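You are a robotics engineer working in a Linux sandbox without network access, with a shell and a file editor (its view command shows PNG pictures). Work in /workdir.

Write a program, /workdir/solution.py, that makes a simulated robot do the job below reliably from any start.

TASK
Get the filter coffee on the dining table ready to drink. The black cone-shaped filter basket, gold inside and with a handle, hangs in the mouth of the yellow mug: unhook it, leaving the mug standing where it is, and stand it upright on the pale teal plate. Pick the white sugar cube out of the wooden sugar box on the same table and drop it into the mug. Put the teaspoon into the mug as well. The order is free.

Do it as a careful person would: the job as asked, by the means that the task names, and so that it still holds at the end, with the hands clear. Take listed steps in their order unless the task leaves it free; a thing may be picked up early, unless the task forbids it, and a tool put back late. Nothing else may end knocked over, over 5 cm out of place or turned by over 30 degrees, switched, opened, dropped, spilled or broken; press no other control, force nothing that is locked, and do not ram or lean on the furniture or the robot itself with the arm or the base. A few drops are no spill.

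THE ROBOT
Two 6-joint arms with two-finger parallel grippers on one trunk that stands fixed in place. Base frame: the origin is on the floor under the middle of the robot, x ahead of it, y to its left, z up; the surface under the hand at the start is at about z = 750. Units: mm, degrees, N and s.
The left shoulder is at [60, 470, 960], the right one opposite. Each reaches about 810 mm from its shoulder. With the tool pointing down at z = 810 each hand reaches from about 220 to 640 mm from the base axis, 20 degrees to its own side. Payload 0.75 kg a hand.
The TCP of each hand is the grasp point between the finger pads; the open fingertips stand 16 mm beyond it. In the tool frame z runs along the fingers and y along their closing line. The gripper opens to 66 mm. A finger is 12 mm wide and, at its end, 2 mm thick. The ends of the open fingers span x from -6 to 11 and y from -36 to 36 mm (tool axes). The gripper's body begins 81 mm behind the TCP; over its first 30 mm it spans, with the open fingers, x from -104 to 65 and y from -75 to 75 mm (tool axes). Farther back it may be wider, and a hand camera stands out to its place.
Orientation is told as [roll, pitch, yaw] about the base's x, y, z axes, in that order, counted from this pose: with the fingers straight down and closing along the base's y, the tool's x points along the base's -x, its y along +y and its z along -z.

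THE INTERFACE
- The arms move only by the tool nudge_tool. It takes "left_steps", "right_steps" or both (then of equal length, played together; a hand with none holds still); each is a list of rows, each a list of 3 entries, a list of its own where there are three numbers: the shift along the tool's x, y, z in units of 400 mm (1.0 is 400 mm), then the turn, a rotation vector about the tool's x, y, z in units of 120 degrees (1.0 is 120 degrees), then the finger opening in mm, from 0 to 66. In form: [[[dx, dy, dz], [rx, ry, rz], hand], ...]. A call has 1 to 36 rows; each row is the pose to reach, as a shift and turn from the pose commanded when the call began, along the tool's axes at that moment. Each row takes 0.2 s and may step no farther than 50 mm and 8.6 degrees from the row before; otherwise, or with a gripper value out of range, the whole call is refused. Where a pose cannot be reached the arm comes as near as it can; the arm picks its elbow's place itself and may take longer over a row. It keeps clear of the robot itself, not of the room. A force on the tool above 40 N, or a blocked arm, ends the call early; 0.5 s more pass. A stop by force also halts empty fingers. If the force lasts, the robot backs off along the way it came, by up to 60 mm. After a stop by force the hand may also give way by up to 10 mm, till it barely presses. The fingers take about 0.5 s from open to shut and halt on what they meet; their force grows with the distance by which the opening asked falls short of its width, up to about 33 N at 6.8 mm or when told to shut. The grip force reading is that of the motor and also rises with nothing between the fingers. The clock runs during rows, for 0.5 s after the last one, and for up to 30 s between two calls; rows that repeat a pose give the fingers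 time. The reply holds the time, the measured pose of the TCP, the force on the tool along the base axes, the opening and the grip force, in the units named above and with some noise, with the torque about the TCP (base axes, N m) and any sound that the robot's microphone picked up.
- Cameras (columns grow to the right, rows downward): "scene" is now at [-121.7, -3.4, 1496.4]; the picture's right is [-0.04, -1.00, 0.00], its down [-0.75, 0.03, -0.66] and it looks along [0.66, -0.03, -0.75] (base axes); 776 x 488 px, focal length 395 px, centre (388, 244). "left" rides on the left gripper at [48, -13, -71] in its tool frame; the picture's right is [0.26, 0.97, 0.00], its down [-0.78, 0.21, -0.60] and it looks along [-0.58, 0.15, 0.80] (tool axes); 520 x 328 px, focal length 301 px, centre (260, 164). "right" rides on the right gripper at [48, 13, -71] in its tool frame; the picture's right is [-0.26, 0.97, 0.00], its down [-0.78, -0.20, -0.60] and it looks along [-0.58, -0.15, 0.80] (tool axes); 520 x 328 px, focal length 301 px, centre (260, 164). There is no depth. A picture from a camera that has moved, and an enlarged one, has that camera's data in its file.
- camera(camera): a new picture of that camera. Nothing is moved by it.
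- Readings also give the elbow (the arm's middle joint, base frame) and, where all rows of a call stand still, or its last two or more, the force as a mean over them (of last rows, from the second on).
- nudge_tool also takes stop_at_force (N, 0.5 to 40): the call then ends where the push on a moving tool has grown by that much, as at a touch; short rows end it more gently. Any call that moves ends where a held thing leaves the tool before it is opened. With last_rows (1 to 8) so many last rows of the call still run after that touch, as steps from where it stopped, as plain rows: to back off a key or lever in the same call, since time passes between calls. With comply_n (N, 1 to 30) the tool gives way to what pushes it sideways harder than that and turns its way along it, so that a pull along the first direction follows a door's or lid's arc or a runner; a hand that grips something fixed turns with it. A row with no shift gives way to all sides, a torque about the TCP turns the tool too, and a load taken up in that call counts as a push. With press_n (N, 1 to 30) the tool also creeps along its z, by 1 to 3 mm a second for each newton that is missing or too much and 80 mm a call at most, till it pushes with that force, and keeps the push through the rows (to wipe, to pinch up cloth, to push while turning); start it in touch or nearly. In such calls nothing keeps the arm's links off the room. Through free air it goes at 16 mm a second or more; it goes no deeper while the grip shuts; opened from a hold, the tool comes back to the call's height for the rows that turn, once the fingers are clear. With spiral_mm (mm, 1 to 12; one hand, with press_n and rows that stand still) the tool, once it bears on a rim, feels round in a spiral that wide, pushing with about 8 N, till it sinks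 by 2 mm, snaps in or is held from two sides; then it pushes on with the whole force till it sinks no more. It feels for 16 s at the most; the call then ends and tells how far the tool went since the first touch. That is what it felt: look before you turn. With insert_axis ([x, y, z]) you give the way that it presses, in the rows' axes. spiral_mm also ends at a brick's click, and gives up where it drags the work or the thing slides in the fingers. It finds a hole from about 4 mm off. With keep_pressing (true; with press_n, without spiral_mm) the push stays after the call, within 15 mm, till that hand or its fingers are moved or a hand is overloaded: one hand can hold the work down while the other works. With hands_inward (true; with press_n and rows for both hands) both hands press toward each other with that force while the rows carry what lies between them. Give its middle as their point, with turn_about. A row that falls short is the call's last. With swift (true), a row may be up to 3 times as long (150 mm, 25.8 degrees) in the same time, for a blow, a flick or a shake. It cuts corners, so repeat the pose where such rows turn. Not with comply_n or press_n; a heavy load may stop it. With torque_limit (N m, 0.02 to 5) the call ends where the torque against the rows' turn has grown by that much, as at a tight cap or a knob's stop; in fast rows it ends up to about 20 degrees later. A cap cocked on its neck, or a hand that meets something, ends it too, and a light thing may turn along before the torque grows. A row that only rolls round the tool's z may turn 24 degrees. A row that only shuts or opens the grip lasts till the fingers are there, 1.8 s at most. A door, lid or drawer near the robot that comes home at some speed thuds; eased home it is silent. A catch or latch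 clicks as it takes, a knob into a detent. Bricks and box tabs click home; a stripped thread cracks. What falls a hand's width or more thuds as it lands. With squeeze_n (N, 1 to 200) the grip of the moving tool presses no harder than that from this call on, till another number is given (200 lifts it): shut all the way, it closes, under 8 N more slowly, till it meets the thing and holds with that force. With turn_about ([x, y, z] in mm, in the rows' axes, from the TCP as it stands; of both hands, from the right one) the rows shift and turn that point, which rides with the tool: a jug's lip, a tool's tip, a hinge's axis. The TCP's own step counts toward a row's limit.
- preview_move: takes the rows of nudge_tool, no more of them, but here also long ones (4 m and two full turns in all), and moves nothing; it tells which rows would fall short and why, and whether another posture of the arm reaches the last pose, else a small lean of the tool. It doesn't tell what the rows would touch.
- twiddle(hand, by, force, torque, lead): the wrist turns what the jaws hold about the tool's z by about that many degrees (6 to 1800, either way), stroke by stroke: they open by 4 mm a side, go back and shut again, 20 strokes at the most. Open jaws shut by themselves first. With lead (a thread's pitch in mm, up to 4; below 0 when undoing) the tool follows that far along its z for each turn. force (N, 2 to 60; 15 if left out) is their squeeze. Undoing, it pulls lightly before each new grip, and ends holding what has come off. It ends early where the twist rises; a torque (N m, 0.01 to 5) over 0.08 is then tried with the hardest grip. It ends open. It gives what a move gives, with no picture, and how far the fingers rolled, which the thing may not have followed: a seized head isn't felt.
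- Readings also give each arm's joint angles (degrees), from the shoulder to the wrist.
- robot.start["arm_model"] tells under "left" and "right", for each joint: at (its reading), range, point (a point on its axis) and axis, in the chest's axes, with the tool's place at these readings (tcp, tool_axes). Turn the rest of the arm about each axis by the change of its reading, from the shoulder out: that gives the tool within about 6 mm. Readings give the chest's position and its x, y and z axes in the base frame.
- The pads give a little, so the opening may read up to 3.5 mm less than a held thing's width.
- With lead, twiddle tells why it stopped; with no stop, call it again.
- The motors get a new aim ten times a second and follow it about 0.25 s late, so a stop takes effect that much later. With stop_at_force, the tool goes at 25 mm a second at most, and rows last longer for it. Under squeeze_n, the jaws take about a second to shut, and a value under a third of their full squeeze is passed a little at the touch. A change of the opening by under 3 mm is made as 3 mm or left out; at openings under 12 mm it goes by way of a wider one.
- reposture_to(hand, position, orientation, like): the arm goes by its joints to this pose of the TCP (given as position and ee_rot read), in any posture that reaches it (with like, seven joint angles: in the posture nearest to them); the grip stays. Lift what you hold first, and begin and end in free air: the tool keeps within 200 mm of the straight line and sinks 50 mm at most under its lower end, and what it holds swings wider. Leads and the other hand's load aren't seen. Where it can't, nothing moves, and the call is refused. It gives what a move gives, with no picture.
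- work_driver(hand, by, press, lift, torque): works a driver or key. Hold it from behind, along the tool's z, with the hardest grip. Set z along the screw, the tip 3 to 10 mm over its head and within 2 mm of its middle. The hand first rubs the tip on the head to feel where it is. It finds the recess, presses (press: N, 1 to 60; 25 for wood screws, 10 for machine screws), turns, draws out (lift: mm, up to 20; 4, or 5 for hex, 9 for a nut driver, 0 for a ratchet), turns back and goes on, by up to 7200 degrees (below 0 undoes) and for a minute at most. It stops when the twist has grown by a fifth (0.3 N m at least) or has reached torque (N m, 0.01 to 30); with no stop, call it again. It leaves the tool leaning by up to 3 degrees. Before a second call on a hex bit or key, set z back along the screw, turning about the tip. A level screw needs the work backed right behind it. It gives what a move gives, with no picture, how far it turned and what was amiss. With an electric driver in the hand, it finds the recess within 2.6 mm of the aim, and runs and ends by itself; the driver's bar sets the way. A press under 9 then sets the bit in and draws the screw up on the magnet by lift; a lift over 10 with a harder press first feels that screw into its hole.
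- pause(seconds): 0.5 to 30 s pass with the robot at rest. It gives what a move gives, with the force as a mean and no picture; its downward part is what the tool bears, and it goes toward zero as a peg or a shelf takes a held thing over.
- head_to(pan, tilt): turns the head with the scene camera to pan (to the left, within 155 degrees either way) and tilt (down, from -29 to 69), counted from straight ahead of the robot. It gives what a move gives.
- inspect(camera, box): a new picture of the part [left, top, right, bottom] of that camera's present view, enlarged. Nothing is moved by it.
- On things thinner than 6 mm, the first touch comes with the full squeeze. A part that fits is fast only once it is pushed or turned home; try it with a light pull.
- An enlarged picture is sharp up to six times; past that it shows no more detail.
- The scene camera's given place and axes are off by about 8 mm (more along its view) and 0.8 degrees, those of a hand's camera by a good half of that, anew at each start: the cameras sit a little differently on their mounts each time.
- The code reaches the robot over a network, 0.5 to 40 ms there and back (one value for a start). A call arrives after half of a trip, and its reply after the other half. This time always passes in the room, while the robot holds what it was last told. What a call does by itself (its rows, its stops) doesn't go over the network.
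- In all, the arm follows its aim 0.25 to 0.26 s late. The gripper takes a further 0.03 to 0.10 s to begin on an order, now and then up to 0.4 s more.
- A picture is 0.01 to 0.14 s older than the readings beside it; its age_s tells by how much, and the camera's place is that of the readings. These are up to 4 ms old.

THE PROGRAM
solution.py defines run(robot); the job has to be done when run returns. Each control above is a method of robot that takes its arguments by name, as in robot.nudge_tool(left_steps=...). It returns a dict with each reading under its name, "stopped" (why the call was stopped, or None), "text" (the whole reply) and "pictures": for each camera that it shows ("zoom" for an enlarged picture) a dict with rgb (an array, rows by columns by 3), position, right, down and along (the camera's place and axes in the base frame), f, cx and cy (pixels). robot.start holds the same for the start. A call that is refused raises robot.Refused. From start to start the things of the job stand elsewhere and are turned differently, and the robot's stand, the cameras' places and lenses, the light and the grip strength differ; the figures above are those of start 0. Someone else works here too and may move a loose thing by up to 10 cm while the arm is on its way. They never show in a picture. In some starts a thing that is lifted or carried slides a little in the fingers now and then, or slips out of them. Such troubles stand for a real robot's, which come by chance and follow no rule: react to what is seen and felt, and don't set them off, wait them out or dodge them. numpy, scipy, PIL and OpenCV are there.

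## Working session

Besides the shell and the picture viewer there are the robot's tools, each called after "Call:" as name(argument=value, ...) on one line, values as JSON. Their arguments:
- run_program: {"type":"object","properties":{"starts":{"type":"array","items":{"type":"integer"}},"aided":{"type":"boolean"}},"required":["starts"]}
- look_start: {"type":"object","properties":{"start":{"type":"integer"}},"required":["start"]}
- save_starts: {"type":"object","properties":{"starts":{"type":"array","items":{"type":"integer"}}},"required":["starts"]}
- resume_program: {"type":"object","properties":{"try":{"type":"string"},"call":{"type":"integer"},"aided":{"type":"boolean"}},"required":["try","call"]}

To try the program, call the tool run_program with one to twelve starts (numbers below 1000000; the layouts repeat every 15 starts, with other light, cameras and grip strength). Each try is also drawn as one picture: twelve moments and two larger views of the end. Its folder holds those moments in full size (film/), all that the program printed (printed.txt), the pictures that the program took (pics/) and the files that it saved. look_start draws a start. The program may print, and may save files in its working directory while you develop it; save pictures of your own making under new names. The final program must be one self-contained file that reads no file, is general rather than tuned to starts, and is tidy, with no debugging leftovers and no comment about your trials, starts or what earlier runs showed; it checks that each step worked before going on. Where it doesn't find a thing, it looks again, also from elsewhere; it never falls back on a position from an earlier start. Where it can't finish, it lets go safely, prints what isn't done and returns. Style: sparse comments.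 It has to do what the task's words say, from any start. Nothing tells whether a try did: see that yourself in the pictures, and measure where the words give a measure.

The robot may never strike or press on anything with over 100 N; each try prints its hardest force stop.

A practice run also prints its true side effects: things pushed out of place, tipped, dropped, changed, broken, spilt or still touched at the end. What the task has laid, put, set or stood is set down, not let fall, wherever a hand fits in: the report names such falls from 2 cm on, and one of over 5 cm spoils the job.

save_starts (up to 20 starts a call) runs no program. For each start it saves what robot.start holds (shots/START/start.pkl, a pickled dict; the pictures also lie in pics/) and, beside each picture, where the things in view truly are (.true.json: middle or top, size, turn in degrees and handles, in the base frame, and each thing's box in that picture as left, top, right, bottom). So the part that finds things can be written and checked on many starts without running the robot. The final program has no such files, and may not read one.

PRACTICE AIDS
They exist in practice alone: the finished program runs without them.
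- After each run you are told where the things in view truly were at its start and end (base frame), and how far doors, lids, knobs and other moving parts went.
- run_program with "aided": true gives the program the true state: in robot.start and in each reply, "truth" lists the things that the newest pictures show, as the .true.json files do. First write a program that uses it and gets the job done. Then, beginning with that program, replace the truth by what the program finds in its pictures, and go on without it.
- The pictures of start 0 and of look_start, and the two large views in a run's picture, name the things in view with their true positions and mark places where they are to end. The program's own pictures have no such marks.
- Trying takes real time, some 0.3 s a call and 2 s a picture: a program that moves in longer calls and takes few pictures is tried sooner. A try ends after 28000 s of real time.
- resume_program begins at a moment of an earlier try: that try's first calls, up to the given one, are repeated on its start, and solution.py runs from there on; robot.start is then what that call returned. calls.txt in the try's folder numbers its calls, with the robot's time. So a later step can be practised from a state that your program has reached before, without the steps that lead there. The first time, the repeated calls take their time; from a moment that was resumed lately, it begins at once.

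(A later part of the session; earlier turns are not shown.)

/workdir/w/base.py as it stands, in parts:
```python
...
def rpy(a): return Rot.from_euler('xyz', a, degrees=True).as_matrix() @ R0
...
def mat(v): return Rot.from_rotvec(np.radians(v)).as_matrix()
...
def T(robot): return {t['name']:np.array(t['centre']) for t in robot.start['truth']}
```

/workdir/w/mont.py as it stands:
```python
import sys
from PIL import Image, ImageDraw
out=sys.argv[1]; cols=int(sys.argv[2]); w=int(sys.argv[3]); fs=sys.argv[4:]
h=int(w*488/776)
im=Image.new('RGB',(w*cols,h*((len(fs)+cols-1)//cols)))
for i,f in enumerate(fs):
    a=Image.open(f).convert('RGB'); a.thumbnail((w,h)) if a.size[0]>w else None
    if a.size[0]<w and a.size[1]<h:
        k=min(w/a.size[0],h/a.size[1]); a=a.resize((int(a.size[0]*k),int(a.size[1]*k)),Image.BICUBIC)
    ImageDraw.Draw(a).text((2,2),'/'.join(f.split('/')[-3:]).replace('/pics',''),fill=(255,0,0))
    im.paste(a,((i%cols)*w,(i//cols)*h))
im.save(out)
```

Call:
run_program(starts=[0,1,6], aided=true)

```text
start 0: the program ran to its end; ended at 51 s after 70 calls; force stops 0; side effects: none; picture: runs/004_start0/film.png
truly, at the start (base frame, mm): filter basket middle [474.0, -30.0, 882.0], turned 0.0 degrees; teal plate middle [328.0, 269.0, 758.0], turned -30.0 degrees; sugar cube middle [540.0, 140.0, 762.0], turned 0.0 degrees; yellow mug middle [475.0, -30.0, 796.0], turned 0.0 degrees; teaspoon middle [390.0, -180.0, 753.0], turned 90.0 degrees; wooden sugar box middle [555.0, 140.0, 777.0], turned 0.0 degrees
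truly, at the end (base frame, mm): filter basket middle [474.0, -30.0, 882.0], turned 0.0 degrees; teal plate middle [328.0, 269.0, 758.0], turned -30.0 degrees; sugar cube middle [540.0, 140.0, 762.0], turned 0.0 degrees; yellow mug middle [475.0, -30.0, 796.0], turned 0.0 degrees; teaspoon middle [390.0, -180.0, 753.0], turned 90.0 degrees; wooden sugar box middle [555.0, 140.0, 777.0], turned 0.0 degrees
cmd [ 355.  200. 1027.] [  0.   0. -20.] got [504.1, 187.4, 964.6] [8.7, 27.3, 159.1] F [16.4, -8.8, -0.7] gap 66.0 0.0 None []
left t 28.6 cmd [ 330.  400. 1100.] [0. 0. 0.] got [475.2, 22.3, 1113.4] [18.7, 24.7, -179.8] F [-9.2, 12.0, -5.9] gap 66.0 0.1 None []
right t 30.5 cmd [ 305. -200. 1016.] [ 0.  0. 45.] got [302.6, -204.2, 1018.5] [0.1, 0.0, 44.3] F [-9.2, -10.8, -4.7] gap 66.0 0.0 None []
right t 31.4 cmd [ 345. -160.  996.] [  0. -10.  45.] got [340.6, -163.2, 999.4] [0.1, -9.7, 45.0] F [-10.4, -10.7, -4.1] gap 66.0 0.0 None []
right t 32.4 cmd [ 345. -160.  946.] [ -0. -20.  45.] got [345.8, -159.6, 940.2] [0.0, -18.6, 45.1] F [11.8, 12.0, -0.3] gap 66.0 0.0 None []
right t 33.8 cmd [ 275. -230.  896.] [ -0. -30.  45.] got [276.5, -228.7, 894.7] [0.1, -29.5, 45.0] F [9.5, 9.4, -3.3] gap 66.0 0.0 None []
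right t 35.8 cmd [ 475. -280.  896.] [  0. -20.  90.] got [471.9, -278.0, 897.8] [-0.2, -20.8, 90.0] F [-16.7, -4.3, -1.3] gap 66.0 0.0 None []
right t 37.8 cmd [ 275. -230.  996.] [  0. -10.  45.] got [277.5, -228.7, 993.2] [0.3, -10.1, 45.2] F [9.7, 9.6, 1.8] gap 66.0 0.1 None []
right t 38.7 cmd [ 305. -200. 1016.] [ 0.  0. 45.] got [302.1, -202.4, 1017.8] [0.0, -1.0, 45.0] F [-9.5, -9.7, -6.4] gap 66.0 0.1 None []
right t 40.3 cmd [ 305. -200. 1016.] [ 0.  0. 45.] got [303.0, -201.6, 1018.9] [0.2, -0.7, 44.9] F [-10.4, -10.3, -7.4] gap 49.9 0.1 None []
right t 41.6 cmd [ 305. -200. 1016.] [ 0.  0. 45.] got [303.2, -201.5, 1019.1] [0.2, -0.7, 44.9] F [-6.1, -7.3, -3.7] gap 40.0 0.1 None []
right t 43.4 cmd [ 305. -200. 1016.] [ 0.  0. 45.] got [303.4, -201.3, 1019.3] [0.2, -0.8, 44.9] F [-7.6, -7.9, -3.1] gap 29.9 0.1 None []
right t 44.7 cmd [ 305. -200. 1016.] [ 0.  0. 45.] got [303.6, -201.2, 1019.4] [0.2, -0.8, 44.9] F [-6.7, -6.8, -4.8] gap 20.0 0.0 None []
right t 46.0 cmd [ 305. -200. 1016.] [ 0.  0. 45.] got [303.7, -201.2, 1019.4] [0.2, -0.8, 44.9] F [-3.2, -3.2, -0.9] gap 9.9 0.0 None []
right t 47.4 cmd [ 305. -200. 1016.] [ 0.  0. 45.] got [303.8, -201.2, 1019.4] [0.2, -0.8, 44.9] F [-1.8, -2.7, 0.0] gap 0.0 26.4 None []
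right t 48.8 cmd [ 305. -200. 1016.] [ 0.  0. 45.] got [303.8, -201.3, 1019.3] [0.1, -0.8, 44.9] F [-2.6, -2.9, -0.4] gap 20.0 0.0 None []
right t 50.1 cmd [ 305. -200. 1016.] [ 0.  0. 45.] got [303.9, -201.3, 1019.3] [0.1, -0.8, 44.9] F [-2.7, -3.2, 0.2] gap 40.0 0.0 None []
right t 51.5 cmd [ 305. -200. 1016.] [ 0.  0. 45.] got [303.7, -201.4, 1019.4] [0.3, -0.7, 44.9] F [-7.3, -6.2, -4.2] gap 66.0 0.1 None []

start 1: the program ran to its end; ended at 49 s after 70 calls; force stops 0; side effects: none; picture: runs/004_start1/film.png
truly, at the start (base frame, mm): filter basket middle [524.0, -30.0, 882.0], turned 0.0 degrees; teal plate middle [399.0, 262.0, 758.0], turned 176.0 degrees; sugar cube middle [590.0, 140.0, 762.0], turned 0.0 degrees; yellow mug middle [525.0, -30.0, 796.0], turned 0.0 degrees; teaspoon middle [440.0, -180.0, 753.0], turned 90.0 degrees; wooden sugar box middle [605.0, 140.0, 777.0], turned 0.0 degrees
truly, at the end (base frame, mm): filter basket middle [524.0, -30.0, 882.0], turned 0.0 degrees; teal plate middle [399.0, 262.0, 758.0], turned 176.0 degrees; sugar cube middle [590.0, 140.0, 762.0], turned 0.0 degrees; yellow mug middle [525.0, -30.0, 796.0], turned 0.0 degrees; teaspoon middle [440.0, -180.0, 753.0], turned 90.0 degrees; wooden sugar box middle [605.0, 140.0, 777.0], turned 0.0 degrees
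  200. 1027.] [  0.   0. -20.] got [554.0, 188.9, 960.9] [10.6, 26.1, 163.0] F [0.4, -0.2, -7.1] gap 65.9 0.1 None []
left t 27.4 cmd [ 330.  400. 1100.] [0. 0. 0.] got [569.8, 92.9, 1077.0] [17.0, 26.0, 175.9] F [-5.2, 5.2, 0.3] gap 65.9 0.1 None []
right t 29.3 cmd [ 355. -200. 1016.] [ 0.  0. 45.] got [352.6, -205.4, 1013.1] [-0.8, 1.0, 44.6] F [-11.7, -11.1, -4.0] gap 65.9 0.1 None []
right t 30.2 cmd [ 395. -160.  996.] [  0. -10.  45.] got [392.7, -165.8, 991.9] [-1.2, -8.4, 45.2] F [-11.7, -11.5, -3.9] gap 65.9 0.1 None []
right t 31.2 cmd [ 395. -160.  946.] [ -0. -20.  45.] got [394.5, -161.9, 931.8] [-1.0, -17.4, 45.2] F [12.6, 13.2, -0.7] gap 65.9 0.1 None []
right t 32.5 cmd [ 325. -230.  896.] [ -0. -30.  45.] got [325.1, -233.5, 889.8] [-1.3, -28.0, 45.9] F [9.0, 10.7, -2.8] gap 65.9 0.1 None []
right t 34.4 cmd [ 525. -280.  896.] [  0. -20.  90.] got [521.5, -282.5, 894.4] [-0.1, -19.2, 89.6] F [-18.3, -4.7, -0.2] gap 65.9 0.0 None []
right t 36.4 cmd [ 325. -230.  996.] [  0. -10.  45.] got [329.4, -229.3, 987.2] [-0.7, -8.7, 45.1] F [12.0, 10.5, 1.4] gap 65.9 0.0 None []
right t 37.3 cmd [ 355. -200. 1016.] [ 0.  0. 45.] got [352.8, -204.0, 1012.2] [-0.7, 0.6, 45.0] F [-11.1, -10.8, -6.5] gap 65.9 0.0 None []
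right t 38.6 cmd [ 355. -200. 1016.] [ 0.  0. 45.] got [353.5, -203.4, 1012.9] [-1.1, 0.7, 45.0] F [-9.7, -10.6, -4.6] gap 49.9 0.0 None []
right t 40.0 cmd [ 355. -200. 1016.] [ 0.  0. 45.] got [353.5, -203.2, 1012.9] [-1.1, 0.8, 45.0] F [-10.7, -9.9, -5.8] gap 40.2 0.0 None []
right t 41.3 cmd [ 355. -200. 1016.] [ 0.  0. 45.] got [353.4, -203.1, 1012.8] [-1.0, 0.9, 45.0] F [-10.8, -10.9, -6.4] gap 30.0 0.2 None []
right t 42.4 cmd [ 355. -200. 1016.] [ 0.  0. 45.] got [353.6, -202.5, 1012.7] [-1.0, 0.8, 45.0] F [-3.6, -4.7, 0.6] gap 19.9 0.1 None []
right t 43.7 cmd [ 355. -200. 1016.] [ 0.  0. 45.] got [353.9, -202.2, 1012.6] [-1.0, 0.7, 45.0] F [-2.0, -2.1, 0.9] gap 10.1 0.0 None []
right t 45.1 cmd [ 355. -200. 1016.] [ 0.  0. 45.] got [353.8, -202.2, 1012.7] [-1.0, 0.7, 45.0] F [-10.3, -7.8, -5.0] gap 0.0 25.9 None []
right t 46.4 cmd [ 355. -200. 1016.] [ 0.  0. 45.] got [353.8, -202.1, 1012.9] [-0.9, 0.7, 45.0] F [-9.1, -7.6, -3.9] gap 19.9 0.1 None []
right t 47.7 cmd [ 355. -200. 1016.] [ 0.  0. 45.] got [354.1, -201.8, 1013.0] [-0.9, 0.6, 45.0] F [-2.0, -2.0, 1.9] gap 40.2 0.0 None []
right t 49.0 cmd [ 355. -200. 1016.] [ 0.  0. 45.] got [354.1, -201.7, 1013.0] [-0.9, 0.6, 45.0] F [-6.2, -5.3, -1.6] gap 65.9 0.1 None []

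start 6: the program ran to its end; ended at 51 s after 70 calls; force stops 0; side effects: none; picture: runs/004_start6/film.png
truly, at the start (base frame, mm): filter basket middle [474.0, -80.0, 882.0], turned 0.0 degrees; teal plate middle [313.0, 134.0, 758.0], turned -30.0 degrees; sugar cube middle [540.0, 90.0, 762.0], turned 0.0 degrees; yellow mug middle [475.0, -80.0, 796.0], turned 0.0 degrees; teaspoon middle [390.0, -230.0, 753.0], turned 90.0 degrees; wooden sugar box middle [555.0, 90.0, 777.0], turned 0.0 degrees
truly, at the end (base frame, mm): filter basket middle [474.0, -80.0, 882.0], turned 0.0 degrees; teal plate middle [313.0, 134.0, 758.0], turned -30.0 degrees; sugar cube middle [540.0, 90.0, 762.0], turned 0.0 degrees; yellow mug middle [475.0, -80.0, 796.0], turned 0.0 degrees; teaspoon middle [390.0, -230.0, 753.0], turned 90.0 degrees; wooden sugar box middle [555.0, 90.0, 777.0], turned 0.0 degrees
 [ 355.  150. 1027.] [  0.   0. -20.] got [503.6, 137.2, 963.3] [7.3, 27.5, 156.1] F [9.1, -10.5, -2.0] gap 66.0 0.0 None []
left t 28.9 cmd [ 330.  400. 1100.] [0. 0. 0.] got [456.2, -18.6, 1078.8] [12.6, 28.0, 166.6] F [-11.7, 16.5, -6.5] gap 66.0 0.1 None []
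right t 30.9 cmd [ 305. -250. 1016.] [ 0.  0. 45.] got [304.5, -250.6, 1020.5] [0.1, -0.9, 44.4] F [-0.3, -2.2, 3.4] gap 66.0 0.0 None []
right t 31.9 cmd [ 345. -210.  996.] [  0. -10.  45.] got [340.5, -212.0, 996.9] [-0.2, -9.7, 44.9] F [-8.8, -9.3, -3.8] gap 66.0 0.2 None []
right t 32.8 cmd [ 345. -210.  946.] [ -0. -20.  45.] got [344.8, -208.7, 940.2] [-0.1, -18.9, 45.1] F [9.9, 9.9, 0.4] gap 66.0 0.2 None []
right t 34.2 cmd [ 275. -280.  896.] [ -0. -30.  45.] got [275.3, -274.5, 896.1] [-0.1, -29.4, 45.0] F [8.9, 9.4, -0.5] gap 66.0 0.0 None []
right t 36.1 cmd [ 475. -330.  896.] [  0. -20.  90.] got [470.3, -327.5, 898.0] [0.0, -20.7, 89.6] F [-13.9, -2.3, -1.5] gap 66.0 0.1 None []
right t 38.1 cmd [ 275. -280.  996.] [  0. -10.  45.] got [279.5, -281.0, 993.6] [0.3, -10.3, 44.9] F [8.9, 6.9, 1.7] gap 66.0 0.1 None []
right t 39.1 cmd [ 305. -250. 1016.] [ 0.  0. 45.] got [303.6, -253.4, 1016.8] [-0.1, -0.9, 44.9] F [-8.2, -7.5, -5.9] gap 66.0 0.1 None []
right t 40.5 cmd [ 305. -250. 1016.] [ 0.  0. 45.] got [304.3, -252.0, 1017.0] [-0.3, -0.6, 44.9] F [-8.2, -7.5, -5.9] gap 49.9 0.1 None []
right t 41.8 cmd [ 305. -250. 1016.] [ 0.  0. 45.] got [304.5, -251.8, 1017.2] [-0.3, -0.6, 44.9] F [-6.5, -6.5, -3.3] gap 40.0 0.1 None []
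right t 43.0 cmd [ 305. -250. 1016.] [ 0.  0. 45.] got [304.6, -251.7, 1017.4] [-0.3, -0.6, 44.9] F [-5.6, -4.0, -3.1] gap 29.9 0.1 None []
right t 44.4 cmd [ 305. -250. 1016.] [ 0.  0. 45.] got [304.7, -251.7, 1017.5] [-0.3, -0.7, 44.9] F [-6.1, -4.1, -2.1] gap 20.0 0.0 None []
right t 46.1 cmd [ 305. -250. 1016.] [ 0.  0. 45.] got [304.9, -251.6, 1017.5] [-0.3, -0.7, 44.9] F [-5.2, -4.9, -2.4] gap 9.9 0.0 None []
right t 47.3 cmd [ 305. -250. 1016.] [ 0.  0. 45.] got [304.1, -251.8, 1017.8] [0.0, -0.4, 44.9] F [-8.8, -6.6, -6.1] gap 0.0 16.3 None []
right t 48.7 cmd [ 305. -250. 1016.] [ 0.  0. 45.] got [304.3, -251.7, 1018.0] [0.0, -0.5, 44.9] F [-5.8, -4.2, -3.3] gap 20.0 0.0 None []
right t 50.0 cmd [ 305. -250. 1016.] [ 0.  0. 45.] got [304.5, -251.6, 1018.1] [0.0, -0.5, 44.9] F [-5.6, -4.5, -2.0] gap 40.0 0.0 None []
right t 51.4 cmd [ 305. -250. 1016.] [ 0.  0. 45.] got [304.6, -251.5, 1018.2] [0.0, -0.5, 44.8] F [-5.3, -4.2, -3.1] gap 66.0 0.1 None []
```

```bash
cd /workdir; cat > w/fitbox.py <<'EOF'
import pickle,sys,numpy as np
from scipy.optimize import least_squares
exec(open('/workdir/w/base.py').read())
def circ(c,r,z,n=48):
    a=np.arange(n)*2*np.pi/n
    return np.c_[c[0]+r*np.cos(a),c[1]+r*np.sin(a),np.full(n,z)]
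def cub(c,s):
    return np.array([[c[0]+i*s[0]/2,c[1]+j*s[1]/2,c[2]+k*s[2]/2] for i in(-1,1) for j in(-1,1) for k in(-1,1)])
def model(t):
    n=t['name']; c=np.array(t['centre'])
    if n=='sugar cube': return cub(c,[16,16,12])
    if n=='wooden sugar box': return cub(c+[0,0,.5],[169,109,55])
    if n=='teal plate': return np.r_[circ(c,95,765),circ(c,50,750)]
    if n=='filter basket': return np.r_[circ(c+[1,0,0],57,923),circ(c+[1,0,0],38,842),[[c[0]+92,c[1],905],[c[0]+92,c[1],880],[c[0]+85,c[1],916]]]
    if n=='yellow mug': return np.r_[circ(c,38,842),circ(c,37,750),[[c[0]+73,c[1],820],[c[0]+73,c[1],780]]]
def proj(P,pos,Rc,p):
    q=(P-pos)@Rc
    return np.c_[p['cx']+p['f']*q[:,0]/q[:,2],p['cy']+p['f']*q[:,1]/q[:,2]]
def truecam(p,truth):
    Rc=np.c_[p['right'],p['down'],p['along']]; H,W=p['rgb'].shape[:2]
    items=[(model(t),t['box']) for t in truth if 'box' in t and model(t) is not None]
    def res(x):
        out=[]
        for M,b in items:
            uv=proj(M,p['position']+x[:3],mat(x[3:])@Rc,p)
            if b[0]>0 and b[1]>0 and b[2]<W-1 and b[3]<H-1:
                out+=list(np.r_[uv.min(0),uv.max(0)]-b)
        return np.r_[out,x[:3]/30,x[3:]/10]
    s=least_squares(res,np.zeros(6),loss='soft_l1')
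    sd=np.sqrt(np.diag(np.linalg.inv(s.jac.T@s.jac)))*0.5
    return s.x,sd,s.fun[:-6]
if __name__=='__main__':
  for d in sys.argv[1:]:
    log=pickle.load(open(d+'/log.pkl','rb')); print(d)
    for n,kw,r in log:
        if n=='camera' and kw['camera']!='scene':
            s=kw['camera']; p=r['pictures'][s]
            x,sd,f=truecam(p,r['truth'])
            if len(f)<8: continue
            R=rpy(r[s+'_ee_rot']); tcp=np.array(r[s+'_position'])
            dt=x[:3]+(mat(x[3:])-np.eye(3))@(tcp-p['position'])
            print(s,tcp,'q',np.array(r[s+'_joint angles'])[[0,1,3,4,5,6]],'dTCP',dt,'rot base',x[3:],'tool',R.T@x[3:],'sd %.1f %.1f n%d rms %.1f'%(sd[:3].max(),sd[3:].max(),len(f),f.std()))
EOF
python3 -c "
import pickle
l=pickle.load(open('runs/004_start0/log.pkl','rb'))
print(l[5][0],l[5][2].keys()); print(l[5][2]['truth'])"; python3 w/fitbox.py runs/004_start*
```

```text
camera dict_keys(['stopped', 'text', 'taken', 'truth', 'pictures'])
[{'name': 'filter basket', 'centre': [474.0, -30.0, 882.0], 'size': [149.0, 114.0, 81.0], 'yaw': 0.0, 'tilt': 0, 'foot_top_z': [842.0, 923.0]}, {'name': 'teal plate', 'centre': [328.0, 269.0, 758.0], 'size': [190.0, 190.0, 16.0], 'yaw': -30.0, 'tilt': 0, 'foot_top_z': [750.0, 766.0]}, {'name': 'sugar cube', 'centre': [540.0, 140.0, 762.0], 'size': [16.0, 16.0, 12.0], 'yaw': 0.0, 'tilt': 0, 'foot_top_z': [756.0, 768.0]}, {'name': 'yellow mug', 'centre': [475.0, -30.0, 796.0], 'size': [111.0, 76.0, 92.0], 'yaw': 0.0, 'tilt': 0, 'foot_top_z': [750.0, 842.0]}, {'name': 'teaspoon', 'centre': [390.0, -180.0, 753.0], 'size': [131.0, 24.0, 7.0], 'yaw': 90.0, 'tilt': 0, 'foot_top_z': [750.0, 757.0]}, {'name': 'wooden sugar box', 'centre': [555.0, 140.0, 777.0], 'size': [170.0, 110.0, 55.0], 'yaw': 0.0, 'tilt': 0, 'foot_top_z': [750.0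, 805.0]}]
runs/004_start0
runs/004_start1
runs/004_start6
```

```bash
cd /workdir; ls runs/004_start0/pics/*right.png | tail -12; python3 w/mont.py w/a.png 3 520 $(ls runs/004_start0/pics/*right.png | tail -12)
```

```text
runs/004_start0/pics/053_right.png
runs/004_start0/pics/055_right.png
runs/004_start0/pics/057_right.png
runs/004_start0/pics/060_right.png
runs/004_start0/pics/062_right.png
runs/004_start0/pics/064_right.png
runs/004_start0/pics/066_right.png
runs/004_start0/pics/069_right.png
runs/004_start0/pics/071_right.png
runs/004_start0/pics/073_right.png
runs/004_start0/pics/075_right.png
runs/004_start0/pics/078_right.png
```

View /workdir/w/a.png

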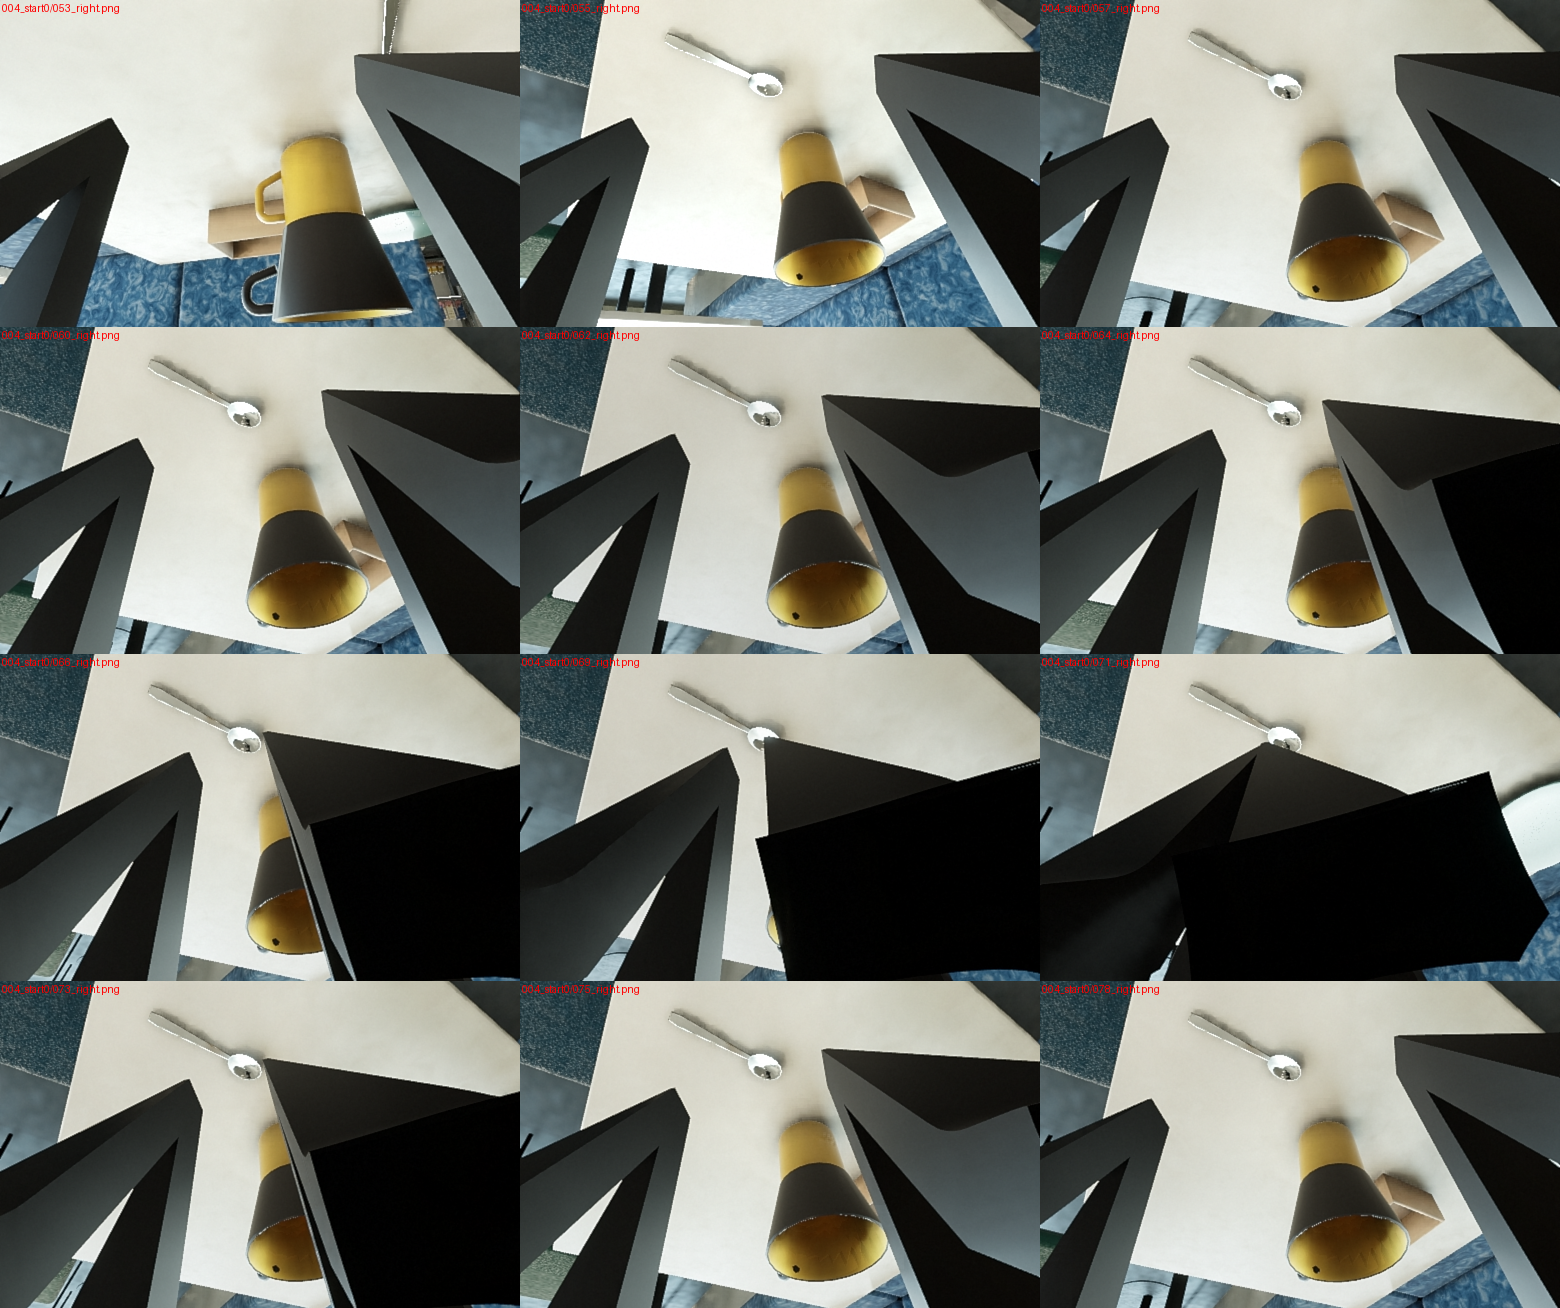

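```bash
cd /workdir; cat > w/fing.py <<'EOF'
import pickle,sys,numpy as np,cv2
from scipy.optimize import least_squares
exec(open('/workdir/w/base.py').read())
np.set_printoptions(precision=2)
for d in ('runs/004_start0','runs/004_start1','runs/004_start6'):
    log=pickle.load(open(d+'/log.pkl','rb'))
    seq=[];last=None
    for n,kw,r in log:
        if n=='nudge_tool': last=r
        if n=='camera' and kw['camera']=='right': seq.append((last,r['pictures']['right']))
    for last,p in seq[6:12]:
        g=cv2.cvtColor(p['rgb'],cv2.COLOR_RGB2GRAY)
        G=cv2.resize(g,None,fx=4,fy=4,interpolation=cv2.INTER_CUBIC)
        m=(G<(np.percentile(g,80)+60)/2).astype(np.uint8)
        cs,_=cv2.findContours(m,cv2.RETR_LIST,cv2.CHAIN_APPROX_NONE)
        pts=[]
        for c in cs:
            if len(c)>600:
                a=cv2.approxPolyDP(c,5,True)[:,0]/4+0.125
                pts+=[tuple(np.round(x,1).tolist()) for x in a if 90<x[0]<400 and 30<x[1]<175]
        print(d[-1],last['right_finger_gap'],pts)
EOF
python3 w/fing.py
```

```text
0 66.0 [(286.6, 133.9), (272.6, 140.4), (264.9, 148.4), (267.4, 152.6), (274.4, 156.6), (277.6, 163.6), (313.4, 168.1), (308.9, 139.9), (301.6, 134.9), (359.6, 54.1), (354.6, 55.6), (356.4, 92.9), (129.4, 146.9), (111.6, 117.9)]
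0 49.9 [(328.9, 62.4), (321.6, 64.1), (326.4, 101.4), (356.1, 166.4), (312.6, 166.9), (310.1, 144.4), (307.9, 139.9), (303.1, 136.6), (286.9, 134.4), (273.9, 139.6), (264.9, 148.9), (266.6, 152.1), (273.6, 155.9), (279.4, 162.6), (276.6, 165.6), (278.4, 170.1), (154.1, 140.6), (137.4, 111.1)]
0 40.0 [(301.6, 69.1), (308.1, 107.1), (311.9, 165.9), (313.9, 162.9), (311.4, 161.4), (310.1, 142.9), (303.9, 135.6), (297.9, 133.6), (284.9, 134.1), (272.6, 139.9), (269.9, 145.4), (265.1, 147.9), (265.9, 152.4), (273.1, 156.4), (277.1, 161.9), (310.9, 67.6), (151.6, 32.4), (164.6, 37.9), (209.4, 65.6), (230.1, 76.1), (236.9, 73.1), (244.4, 74.1), (238.9, 71.9), (225.6, 71.9), (210.9, 63.9), (209.6, 59.6), (199.6, 52.9), (192.6, 50.6), (185.1, 43.9), (173.6, 41.4), (168.6, 35.1), (163.1, 35.6), (169.6, 135.6), (155.6, 108.1), (152.9, 107.1)]
0 29.9 [(282.9, 73.6), (286.4, 96.6), (295.6, 132.6), (294.6, 131.4), (290.1, 134.4), (284.4, 134.1), (272.4, 139.6), (270.4, 145.4), (266.6, 148.6), (266.4, 151.1), (270.4, 152.4), (270.6, 155.1), (275.4, 156.4), (276.4, 160.6), (278.9, 161.4), (299.9, 73.6), (186.4, 134.6), (172.1, 102.6), (167.4, 103.4)]
0 20.0 [(250.4, 74.1), (260.9, 86.6), (264.4, 85.4), (277.4, 134.6), (277.1, 140.1), (274.1, 139.1), (270.4, 141.6), (266.1, 150.4), (276.4, 159.1), (278.4, 162.6), (277.1, 169.4), (278.9, 171.1), (270.4, 77.4), (263.4, 78.1), (262.1, 75.9), (261.6, 77.4), (258.6, 74.9), (252.4, 75.9), (151.4, 31.4), (162.9, 35.9), (230.4, 75.1), (239.9, 72.1), (226.1, 71.6), (209.1, 61.6), (200.1, 51.9), (196.4, 53.6), (187.6, 47.9), (184.9, 43.6), (178.1, 42.1), (176.6, 39.4), (175.1, 41.4), (174.4, 37.9), (171.4, 35.6), (202.6, 128.6), (189.4, 98.4), (183.6, 99.4)]
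0 9.9 [(234.9, 86.1), (233.9, 88.9), (236.9, 93.4), (244.4, 94.9), (261.4, 84.1), (263.1, 81.1), (262.4, 77.9), (253.1, 73.6), (248.9, 74.1), (259.6, 83.1), (258.9, 84.4), (248.6, 82.6), (244.6, 83.6), (242.9, 87.9), (151.6, 30.9), (161.4, 34.9), (230.1, 75.1), (240.6, 72.1), (226.9, 71.6), (221.6, 66.4), (215.9, 65.6), (208.6, 61.6), (202.4, 53.6), (198.1, 51.4), (193.4, 51.9), (186.4, 47.1), (185.4, 43.6), (179.1, 41.9), (171.1, 35.9), (219.6, 126.6), (207.4, 93.6), (194.1, 98.6)]
1 65.9 [(317.1, 153.4), (295.4, 160.9), (288.1, 174.4), (332.9, 171.1), (333.4, 163.6), (326.9, 156.9), (188.4, 59.1), (195.4, 61.4), (234.1, 86.1), (258.9, 99.4), (265.4, 96.9), (249.6, 92.9), (241.9, 87.6), (239.4, 83.6), (231.4, 81.6), (228.6, 77.9), (227.6, 79.1), (225.9, 74.9), (216.1, 68.6), (211.6, 68.9), (203.9, 64.6), (200.6, 59.6), (371.6, 51.4), (368.4, 52.6), (369.6, 84.6), (167.6, 134.6), (154.4, 109.1), (103.4, 131.4)]
1 49.9 [(304.4, 157.1), (295.6, 161.9), (289.6, 172.1), (290.6, 174.6), (333.9, 162.9), (327.4, 156.9), (321.1, 153.6), (189.9, 57.9), (260.1, 98.6), (267.4, 96.1), (249.6, 91.9), (242.9, 87.9), (239.1, 81.4), (232.4, 77.9), (227.4, 77.6), (223.4, 73.1), (219.6, 72.4), (216.4, 67.6), (206.9, 65.6), (198.9, 57.6), (344.6, 58.4), (340.1, 60.4), (342.9, 91.4), (190.1, 129.4), (176.6, 102.9), (101.9, 139.1)]
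1 40.2 [(339.4, 63.4), (322.6, 64.6), (326.6, 95.9), (334.4, 165.6), (326.4, 157.6), (319.1, 155.1), (305.4, 157.9), (296.1, 162.6), (290.6, 172.1), (204.4, 125.4), (192.6, 99.1), (185.4, 101.4), (100.9, 146.1), (99.6, 144.1), (104.4, 130.1), (91.4, 124.1), (105.4, 127.9)]
1 30.0 [(306.1, 68.6), (311.4, 102.1), (332.9, 171.9), (333.4, 163.1), (323.4, 156.9), (318.9, 156.1), (305.1, 158.6), (296.6, 162.6), (293.1, 166.6), (291.4, 172.1), (295.4, 174.6), (312.4, 67.6), (218.6, 125.4), (208.6, 95.6), (201.6, 96.9), (97.1, 153.4), (103.9, 130.6), (93.6, 123.6), (100.6, 128.1), (105.4, 128.1)]
1 19.9 [(288.9, 73.4), (294.1, 103.6), (312.9, 155.9), (295.9, 162.6), (291.4, 168.4), (294.9, 169.6), (295.6, 172.4), (305.4, 173.9), (297.4, 72.4), (233.6, 118.9), (223.6, 91.1), (217.4, 92.6), (93.4, 162.4), (103.6, 130.4), (91.1, 124.4), (104.4, 127.9)]
1 10.1 [(241.9, 87.6), (239.4, 85.9), (234.6, 87.4), (90.6, 173.4), (103.1, 129.1), (248.6, 115.6), (241.6, 95.6), (240.4, 88.1), (277.1, 76.4), (272.4, 77.6), (274.9, 97.1), (279.1, 102.6), (280.4, 113.1), (294.4, 154.6), (296.6, 165.1), (295.6, 170.1), (297.4, 169.1), (299.9, 173.6), (90.6, 122.9), (92.9, 122.1), (100.1, 126.6), (104.1, 126.6)]
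6 66.0 [(290.4, 149.9), (280.1, 154.6), (276.4, 158.4), (276.9, 161.6), (274.1, 162.6), (275.1, 166.6), (282.6, 167.6), (283.1, 170.4), (287.4, 171.1), (287.6, 173.9), (313.4, 154.6), (305.4, 149.1), (176.4, 61.9), (240.1, 95.9), (239.4, 99.4), (243.4, 94.6), (250.9, 93.4), (240.4, 94.6), (238.9, 92.6), (234.9, 92.9), (207.1, 77.6), (205.6, 73.9), (204.4, 76.6), (201.6, 71.6), (200.6, 73.9), (197.9, 72.6), (198.1, 69.6), (195.9, 71.6), (194.6, 68.1), (193.6, 70.1), (190.9, 65.9), (185.6, 66.1), (361.4, 73.6), (355.9, 75.1), (357.9, 105.4), (167.9, 149.1), (155.9, 125.1), (153.9, 124.1)]
6 49.9 [(166.6, 58.9), (183.6, 65.9), (240.4, 96.9), (246.1, 93.9), (234.6, 92.9), (210.9, 79.9), (205.9, 73.9), (204.9, 75.9), (203.4, 73.9), (201.9, 74.6), (201.4, 71.4), (200.9, 73.6), (197.6, 72.6), (194.6, 67.6), (193.1, 69.6), (190.1, 68.1), (190.6, 65.6), (189.1, 67.9), (175.6, 60.6), (335.9, 80.1), (329.4, 81.1), (333.1, 112.6), (361.1, 172.4), (317.1, 170.1), (311.9, 153.6), (303.1, 149.6), (296.1, 149.6), (283.1, 153.9), (282.9, 155.9), (276.6, 158.6), (277.6, 161.9), (274.4, 164.9), (283.4, 167.4), (284.9, 170.9), (289.1, 172.6), (291.6, 171.6), (188.9, 142.4), (177.9, 119.4), (174.1, 119.1)]
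6 40.0 [(166.1, 58.6), (174.6, 60.9), (240.6, 96.6), (239.4, 98.9), (242.1, 97.9), (240.9, 96.4), (242.4, 94.6), (252.9, 93.4), (244.4, 92.6), (240.9, 94.4), (239.6, 92.4), (238.1, 93.9), (207.9, 77.4), (206.6, 73.6), (205.6, 76.4), (203.1, 71.6), (201.6, 74.9), (190.6, 67.9), (187.6, 63.4), (186.6, 66.1), (184.9, 65.1), (185.4, 62.6), (183.6, 64.6), (175.4, 59.9), (318.9, 84.1), (313.4, 85.1), (317.1, 114.6), (313.1, 174.6), (316.9, 172.4), (313.4, 155.4), (309.1, 151.6), (298.6, 149.1), (289.9, 150.6), (280.1, 155.6), (279.6, 157.9), (276.9, 158.4), (277.1, 161.9), (274.4, 164.9), (281.9, 166.4), (285.9, 170.4), (291.1, 171.6), (288.9, 172.6), (291.9, 173.1), (202.1, 141.1), (191.9, 115.4), (183.4, 118.1)]
6 29.9 [(167.1, 58.1), (239.9, 95.6), (245.4, 93.4), (253.9, 93.4), (244.4, 91.6), (243.4, 93.6), (241.6, 91.9), (238.9, 93.9), (207.6, 77.9), (206.6, 73.9), (205.9, 76.6), (202.1, 74.1), (202.9, 72.9), (201.1, 73.9), (194.6, 70.9), (188.9, 65.6), (187.6, 66.6), (175.6, 59.9), (304.6, 88.4), (297.1, 89.1), (302.1, 118.6), (313.6, 152.6), (303.6, 149.1), (294.1, 149.9), (283.9, 152.9), (276.6, 158.6), (277.1, 161.6), (274.6, 164.6), (286.9, 166.9), (288.6, 170.4), (289.4, 169.1), (297.9, 173.9), (215.9, 136.4), (205.4, 111.9), (200.4, 113.1)]
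6 20.0 [(220.9, 108.4), (212.4, 111.1), (229.9, 133.4), (167.4, 57.6), (240.4, 95.6), (243.6, 93.6), (253.9, 93.4), (240.4, 91.6), (239.1, 93.9), (204.4, 74.4), (200.4, 73.9), (188.6, 65.4), (186.4, 65.6), (184.9, 61.4), (183.1, 63.9), (288.1, 92.1), (281.4, 92.9), (287.1, 121.4), (295.4, 148.6), (280.6, 154.1), (274.9, 163.6), (284.1, 167.1), (287.4, 166.4), (289.1, 169.1), (294.6, 171.1), (295.9, 174.1), (299.1, 173.9)]
6 9.9 [(235.9, 105.1), (231.4, 105.1), (243.9, 129.4), (258.4, 94.9), (267.1, 102.4), (281.6, 156.9), (281.1, 159.1), (277.9, 158.4), (278.9, 159.9), (276.4, 161.9), (277.6, 164.4), (278.9, 161.4), (279.4, 164.9), (282.4, 166.4), (282.6, 160.6), (386.4, 130.4), (271.6, 95.9), (265.1, 95.9), (264.6, 98.4)]
```

```bash
cd /workdir; cat > w/fing2.py <<'EOF'
import numpy as np
from scipy.optimize import least_squares
np.set_printoptions(precision=1,suppress=True)
Rc=np.array([[-0.2555,0.9668,0],[-0.776,-0.205,-0.5965],[-0.577,-0.1525,0.8026]]).T
D={0:{66:[(354.6,55.6),(356.4,92.9),(111.6,117.9),(129.4,146.9)],49.9:[(321.6,64.1),(326.4,101.4),(137.4,111.1),(154.1,140.6)],40:[(301.6,69.1),(308.1,107.1),(155,107.6),(169.6,135.6)],20:[(263,78),None,(189.4,98.4),(202.6,128.6)]},
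1:{65.9:[(368.4,52.6),(369.6,84.6),(154.4,109.1),(167.6,134.6)],49.9:[(340.1,60.4),(342.9,91.4),(176.6,102.9),(190.1,129.4)],40.2:[(322.6,64.6),(326.6,95.9),(192.6,99.1),(204.4,125.4)],19.9:[(288.9,73.4),(294.1,103.6),(223.6,91.1),(233.6,118.9)]},
6:{66:[(355.9,75.1),(357.9,105.4),(155.9,125.1),(167.9,149.1)],49.9:[(329.4,81.1),(333.1,112.6),(177.9,119.4),(188.9,142.4)],40:[(313.4,85.1),(317.1,114.6),(191.9,115.4),(202.1,141.1)],20:[(281.4,92.9),(287.1,121.4),(220.9,108.4),(229.9,133.4)]}}
for s,d in D.items():
    print(s)
    for k in range(4):
        sg=1 if k<2 else -1
        def res(x):
            o=[]
            for g,v in d.items():
                if v[k] is None: continue
                q=(x+[0,sg*g/2,0]-[48,13,-71])@Rc
                o+=[260+301.3*q[0]/q[2]-v[k][0],164+301.3*q[1]/q[2]-v[k][1]]
            return np.array(o)
        r=least_squares(res,[0,0,16.]); print('  ',r.x,r.fun.std())
EOF
python3 w/fing2.py
```

```text
0
   [20.3 -3.5  3.7] 0.3288845886555082
   [10.  -3.7  3.7] 0.7838946451251531
   [20.4 -3.5  3. ] 0.3297738834078032
   [10.9 -3.6  3.1] 0.45158407363388986
1
   [15.4  3.2 16.2] 0.2382690653999767
   [ 6.   2.9 15.3] 0.29735647249717606
   [15.4  3.  15. ] 0.4106345483352829
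   [ 5.7  3.1 15.1] 0.24057933373540533
6
   [ 9.  -0.3 18.2] 0.1938384276050631
   [-0.9 -0.6 17.1] 0.5110803980085451
   [ 9.1 -0.3 17.6] 0.23850159635591706
   [-0.5 -0.4 17.4] 0.5705202998583402
```

```bash
cd /workdir; cat > w/vis.py <<'EOF'
import cv2, pickle, sys
from scipy.optimize import least_squares
exec(open('/workdir/w/base.py').read())
def unit(v): return v/np.linalg.norm(v,axis=-1,keepdims=True)
class Cam:
    def __init__(s,pic):
        s.rgb=pic['rgb']; s.p=np.array(pic['position'],float)
        s.R=Rot.from_matrix(np.c_[pic['right'],pic['down'],pic['along']]).as_matrix()
        s.f=pic['f']; s.c=np.array([pic['cx'],pic['cy']])-0.5
        s.h,s.w=s.rgb.shape[:2]
        s.img=np.log(cv2.GaussianBlur(s.rgb.astype(np.float32),(0,0),0.8)+25)
        s.free=np.ones((s.h,s.w),np.uint8)
    def proj(s,P,p=None,R=None):
        q=(P-(s.p if p is None else p))@(s.R if R is None else R)
        return s.c+s.f*q[...,:2]/np.maximum(q[...,2:],1)
def seg(a,b,n):
    t=(np.arange(n)[:,None]+.5)/n; a=np.array(a,float); b=np.array(b,float)
    return a+(b-a)*t,np.tile(unit(b-a),(n,1))
def arc(c,r,a):
    a=np.asarray(a); z=0*a
    return np.array(c)+r*np.c_[np.cos(a),np.sin(a),z],np.c_[-np.sin(a),np.cos(a),z]
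def cat(L): return np.concatenate([l[0] for l in L]),np.concatenate([l[1] for l in L])
def cone_sides(c,r0,z0,r1,z1,eye,n=12):
    d=eye[:2]-c[:2]; D=np.hypot(*d); az=np.arctan2(d[1],d[0]); k=(r0+(r1-r0)*(eye[2]-z0)/(z1-z0))/D
    if abs(k)>=1: return [],az,0
    h=np.arccos(k)
    return [seg([c[0]+r0*np.cos(a),c[1]+r0*np.sin(a),z0],[c[0]+r1*np.cos(a),c[1]+r1*np.sin(a),z1],n) for a in (az-h,az+h)],az,h
G=dict(rt=57,ri=55,rb=38,mr=38,mb=37,bl=85,bw=55,wall=8,bt=805,pr=95,pz=765.5)
def scene_model(t,eye):
    L=[]
    c=t['filter basket']+[0.5,0,0]
    L.append(arc([c[0],c[1],923],G['ri'],np.linspace(0,2*np.pi,60)))
    s,az,h=cone_sides(c,G['rb'],842,G['rt'],923,eye); L+=s
    if h: L.append(arc([c[0],c[1],842],G['rb'],az+np.linspace(-h,h,16)*.9))
    s,az,h=cone_sides(c,G['mb'],752,G['mr'],830,eye); L+=s
    c=t['teal plate']; L.append(arc([c[0],c[1],G['pz']],G['pr'],np.linspace(0,2*np.pi,60)))
    c=t['sugar cube']+[15,0,0]
    sq=[(1,1),(-1,1),(-1,-1),(1,-1)]
    for i in range(4):
        a,b=np.array(sq[i]),np.array(sq[(i+1)%4]); nrm=(a+b)/2
        A_=c[:2]+a*[G['bl'],G['bw']]; B_=c[:2]+b*[G['bl'],G['bw']]
        front=nrm@(eye[:2]-A_)>0
        if front: L.append(seg([*A_,751],[*B_,751],16))
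        else: L.append(seg([*A_,G['bt']-.5],[*B_,G['bt']-.5],16))
        w=G['wall']
        if front: L.append(seg([*(A_-a*w),G['bt']],[*(B_-b*w),G['bt']],16))
    return cat(L)
def profiles(cam,P,Tn,p,R,reach):
    uv=cam.proj(P,p,R); t=unit(cam.proj(P+Tn*.5,p,R)-uv+1e-9); n=np.c_[-t[:,1],t[:,0]]
    s=np.arange(-reach-1,reach+2)
    g=(uv[:,None]+s[None,:,None]*n[:,None]).astype(np.float32)
    v=sum(cv2.remap(cam.img,g+np.float32(k*t[:,None]),None,cv2.INTER_LINEAR,borderMode=cv2.BORDER_REPLICATE) for k in(-1.5,0,1.5))/3
    ok=cv2.remap(cam.free,g,None,cv2.INTER_NEAREST)[:,1:-1]>0
    d=(v[:,2:]-v[:,:-2])/2
    m=d.mean(-1,keepdims=True)
    st=np.sqrt(m[...,0]**2+12*((d-m)**2).mean(-1))*ok
    return uv,n,st,ok[:,reach]
def fit(cam,model,x,place,prior,reaches=(16,10,6,4,3)):
    for reach in reaches:
        p,R=place(x); P,Tn=model(p)
        uv,n,st,ok=profiles(cam,P,Tn,p,R,reach)
        s=np.arange(-reach,reach+1)
        peak=np.zeros_like(st); peak[:,1:-1]=np.where((st[:,1:-1]>=st[:,2:])&(st[:,1:-1]>st[:,:-2]),st[:,1:-1],0)
        k=(np.sqrt(peak)*np.exp(-.5*(s/reach/.8)**2)).argmax(1); i=np.arange(len(k))
        good=ok&(peak[i,k]>0.02); k=np.clip(k,1,len(s)-2)
        a,b,c=st[i,k-1],st[i,k],st[i,k+1]
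        tgt=uv+(s[k]+np.clip((a-c)/(2*(a-2*b+c)-1e-9),-.5,.5))[:,None]*n
        def res(x):
            r=((cam.proj(P[good],*place(x))-tgt[good])*n[good]).sum(1)
            sc=max(.7,reach/5)
            return np.r_[np.sign(r)*np.sqrt(np.log1p((r/sc)**2)),prior(x)]
        sol=least_squares(res,x,max_nfev=20); x=sol.x
    r=((cam.proj(P,*place(x))-tgt)*n).sum(1)
    return x,(good&(abs(r)<1.2)).sum(),ok.sum(),np.sqrt(np.diag(np.linalg.inv(sol.jac.T@sol.jac)))
def coarse(cam,model,x,place,span=45):
    best=(-1,)
    gx=cv2.Sobel(cam.img,-1,1,0,scale=.125); gy=cv2.Sobel(cam.img,-1,0,1,scale=.125)
    maps=[]
    for a in np.arange(8)*np.pi/8:
        d=gx*np.cos(a)+gy*np.sin(a); m=d.mean(-1,keepdims=True)
        e=-gx*np.sin(a)+gy*np.cos(a); me=e.mean(-1,keepdims=True)
        st=np.sqrt(m[...,0]**2+12*((d-m)**2).mean(-1))-np.sqrt(me[...,0]**2+12*((e-me)**2).mean(-1))
        maps.append(np.pad(cv2.GaussianBlur((np.clip(st,0,.1)*cam.free).astype(np.float32),(0,0),2),span*2))
    for roll in(-6,-4,-2,0,2,4,6):
      for adv in (-10,0,10):
        p,R=place(x); P,Tn=model(p); R2=R@mat([0,0,roll]); p2=p+adv*R[:,2]
        uv=cam.proj(P,p2,R2); t=cam.proj(P+Tn*.5,p2,R2)-uv
        o=np.round((np.arctan2(t[:,1],t[:,0])+np.pi/2)/(np.pi/8)).astype(int)%8
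        acc=np.zeros((2*span+1,)*2)
        for (u,v),k in zip(np.round(uv).astype(int),o):
            if -span<u<cam.w+span and -span<v<cam.h+span: acc+=maps[k][v+span:v+3*span+1,u+span:u+3*span+1]
        j=np.unravel_index(acc.argmax(),acc.shape)
        if acc.max()>best[0]: best=(acc.max(),roll,adv,j[1]-span,j[0]-span)
    _,roll,adv,du,dv=best
    return p+adv*R[:,2],R@mat([0,0,roll])@mat(np.degrees([dv/cam.f,-du/cam.f,0]))
def draw(cam,uv,k=1):
    im=cv2.resize(cam.rgb,None,fx=k,fy=k,interpolation=cv2.INTER_CUBIC)
    for u in uv:
        if np.all(abs(u)<5000): cv2.circle(im,tuple(np.round(((u+.5)*k-.5)*16).astype(int)),16,(255,0,0),-1,cv2.LINE_AA,4)
    return im
def sheet(ims,cols,name,w=None):
    if w: ims=[cv2.resize(i,(w,int(w*488/776)),interpolation=cv2.INTER_AREA) for i in ims]
    while len(ims)%cols: ims.append(ims[0]*0)
    cv2.imwrite(name,np.vstack([np.hstack(ims[i:i+cols]) for i in range(0,len(ims),cols)])[...,::-1])
MOUNT={'left':(np.array([48,-12.7,-71.]),Rot.from_matrix(np.array([[0.2555,0.9668,0],[-0.776,0.205,-0.5965],[-0.577,0.1525,0.8026]]).T).as_matrix()),
       'right':(np.array([48,12.7,-71.]),Rot.from_matrix(np.array([[-0.2555,0.9668,0],[-0.776,-0.205,-0.5965],[-0.577,-0.1525,0.8026]]).T).as_matrix())}
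def shots(d):
    log=pickle.load(open(d+'/log.pkl','rb')); last=log[0][2]
    for n,kw,r in log[1:]:
        if 'left_position' in r: last=r
        if n in('camera','inspect'): yield kw['camera'],list(r['pictures'].values())[0],last,r
EOF
cat > w/fing3.py <<'EOF'
exec(open('/workdir/w/vis.py').read())
np.set_printoptions(precision=2)
def fingers(g,gap):
    L=[]
    for s in(1,-1):
        A_=np.array([g[0],s*gap/2,16]); B_=np.array([g[1],s*gap/2,16]); A2=A_+[0,s*g[2],0]
        L+=[seg(A_-[1,0,0],B_+[1,0,0],6),seg(A2+np.array([g[3],s*g[4],-1])*2,A2+np.array([g[3],s*g[4],-1])*26,14),seg(B_+np.array([g[5],0,-1])*2,B_+np.array([g[5],0,-1])*30,14)]
    return cat(L)
data=[]
for i,d in enumerate(('runs/004_start0','runs/004_start1','runs/004_start6')):
    S=[s for s in shots(d) if s[0]=='right']
    for c,p,last,r in S[6:10]: data.append((i,Cam(p),last['right_finger_gap']))
p0,Rm=MOUNT['right']
x=np.r_[10,.3,2,0.15,.3,-.3, -10.3,3.5,12.6, -5.4,-3.1,.4, 1,.3,-1.9]
for reach in(16,12,8,5,3,3):
    M=[]
    for i,cam,gap in data:
        P,Tn=fingers(x,gap); uv,n,st,ok=profiles(cam,P,Tn,p0+x[6+3*i:9+3*i],Rm,reach)
        k=np.clip(st.argmax(1),1,2*reach-1); j=np.arange(len(k)); a,b,c=st[j,k-1],st[j,k],st[j,k+1]
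        M.append((uv+(k-reach+np.clip((a-c)/(2*(a-2*b+c)-1e-9),-.5,.5))[:,None]*n,n,ok))
    def res(x):
        return np.r_[np.concatenate([(((cam.proj(fingers(x,gap)[0],p0+x[6+3*i:9+3*i],Rm)-t)*n).sum(1))[ok] for (i,cam,gap),(t,n,ok) in zip(data,M)]),(x[0]-10)*10]
    s=least_squares(res,x,loss='cauchy',f_scale=reach/4); x=s.x; print(x,np.median(abs(s.fun)))
sheet([draw(cam,cam.proj(fingers(x,gap)[0],p0+x[6+3*i:9+3*i],Rm)) for i,cam,gap in data[:1]+data[3:5]+data[7:9]+data[11:]],3,'w/a.png')
EOF
python3 w/fing3.py
```

```text
[ 10.     0.37   1.67   0.2    0.4   -0.18 -10.4    3.57  13.03  -5.63
  -3.13   1.71   0.46   0.47  -0.71] 0.6022665901003275
[ 10.     0.28   1.4    0.21   0.43  -0.19 -10.46   3.6   13.1   -5.68
  -3.06   1.58   0.5    0.57  -0.96] 0.5818956546489267
[ 10.     0.27   1.48   0.21   0.43  -0.19 -10.45   3.65  13.12  -5.68
  -3.06   1.68   0.55   0.6   -0.99] 0.5472302562530074
[ 10.     0.29   1.69   0.21   0.43  -0.19 -10.38   3.75  13.05  -5.67
  -3.08   1.82   0.68   0.69  -1.16] 0.4868367902031016
[ 10.     0.33   1.81   0.21   0.43  -0.19 -10.33   3.83  12.97  -5.72
  -3.16   2.13   0.78   0.75  -1.31] 0.41351743470230795
[ 10.     0.3    1.74   0.21   0.43  -0.19 -10.36   3.79  13.04  -5.69
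  -3.11   1.97   0.73   0.72  -1.24] 0.4202362749872984
```

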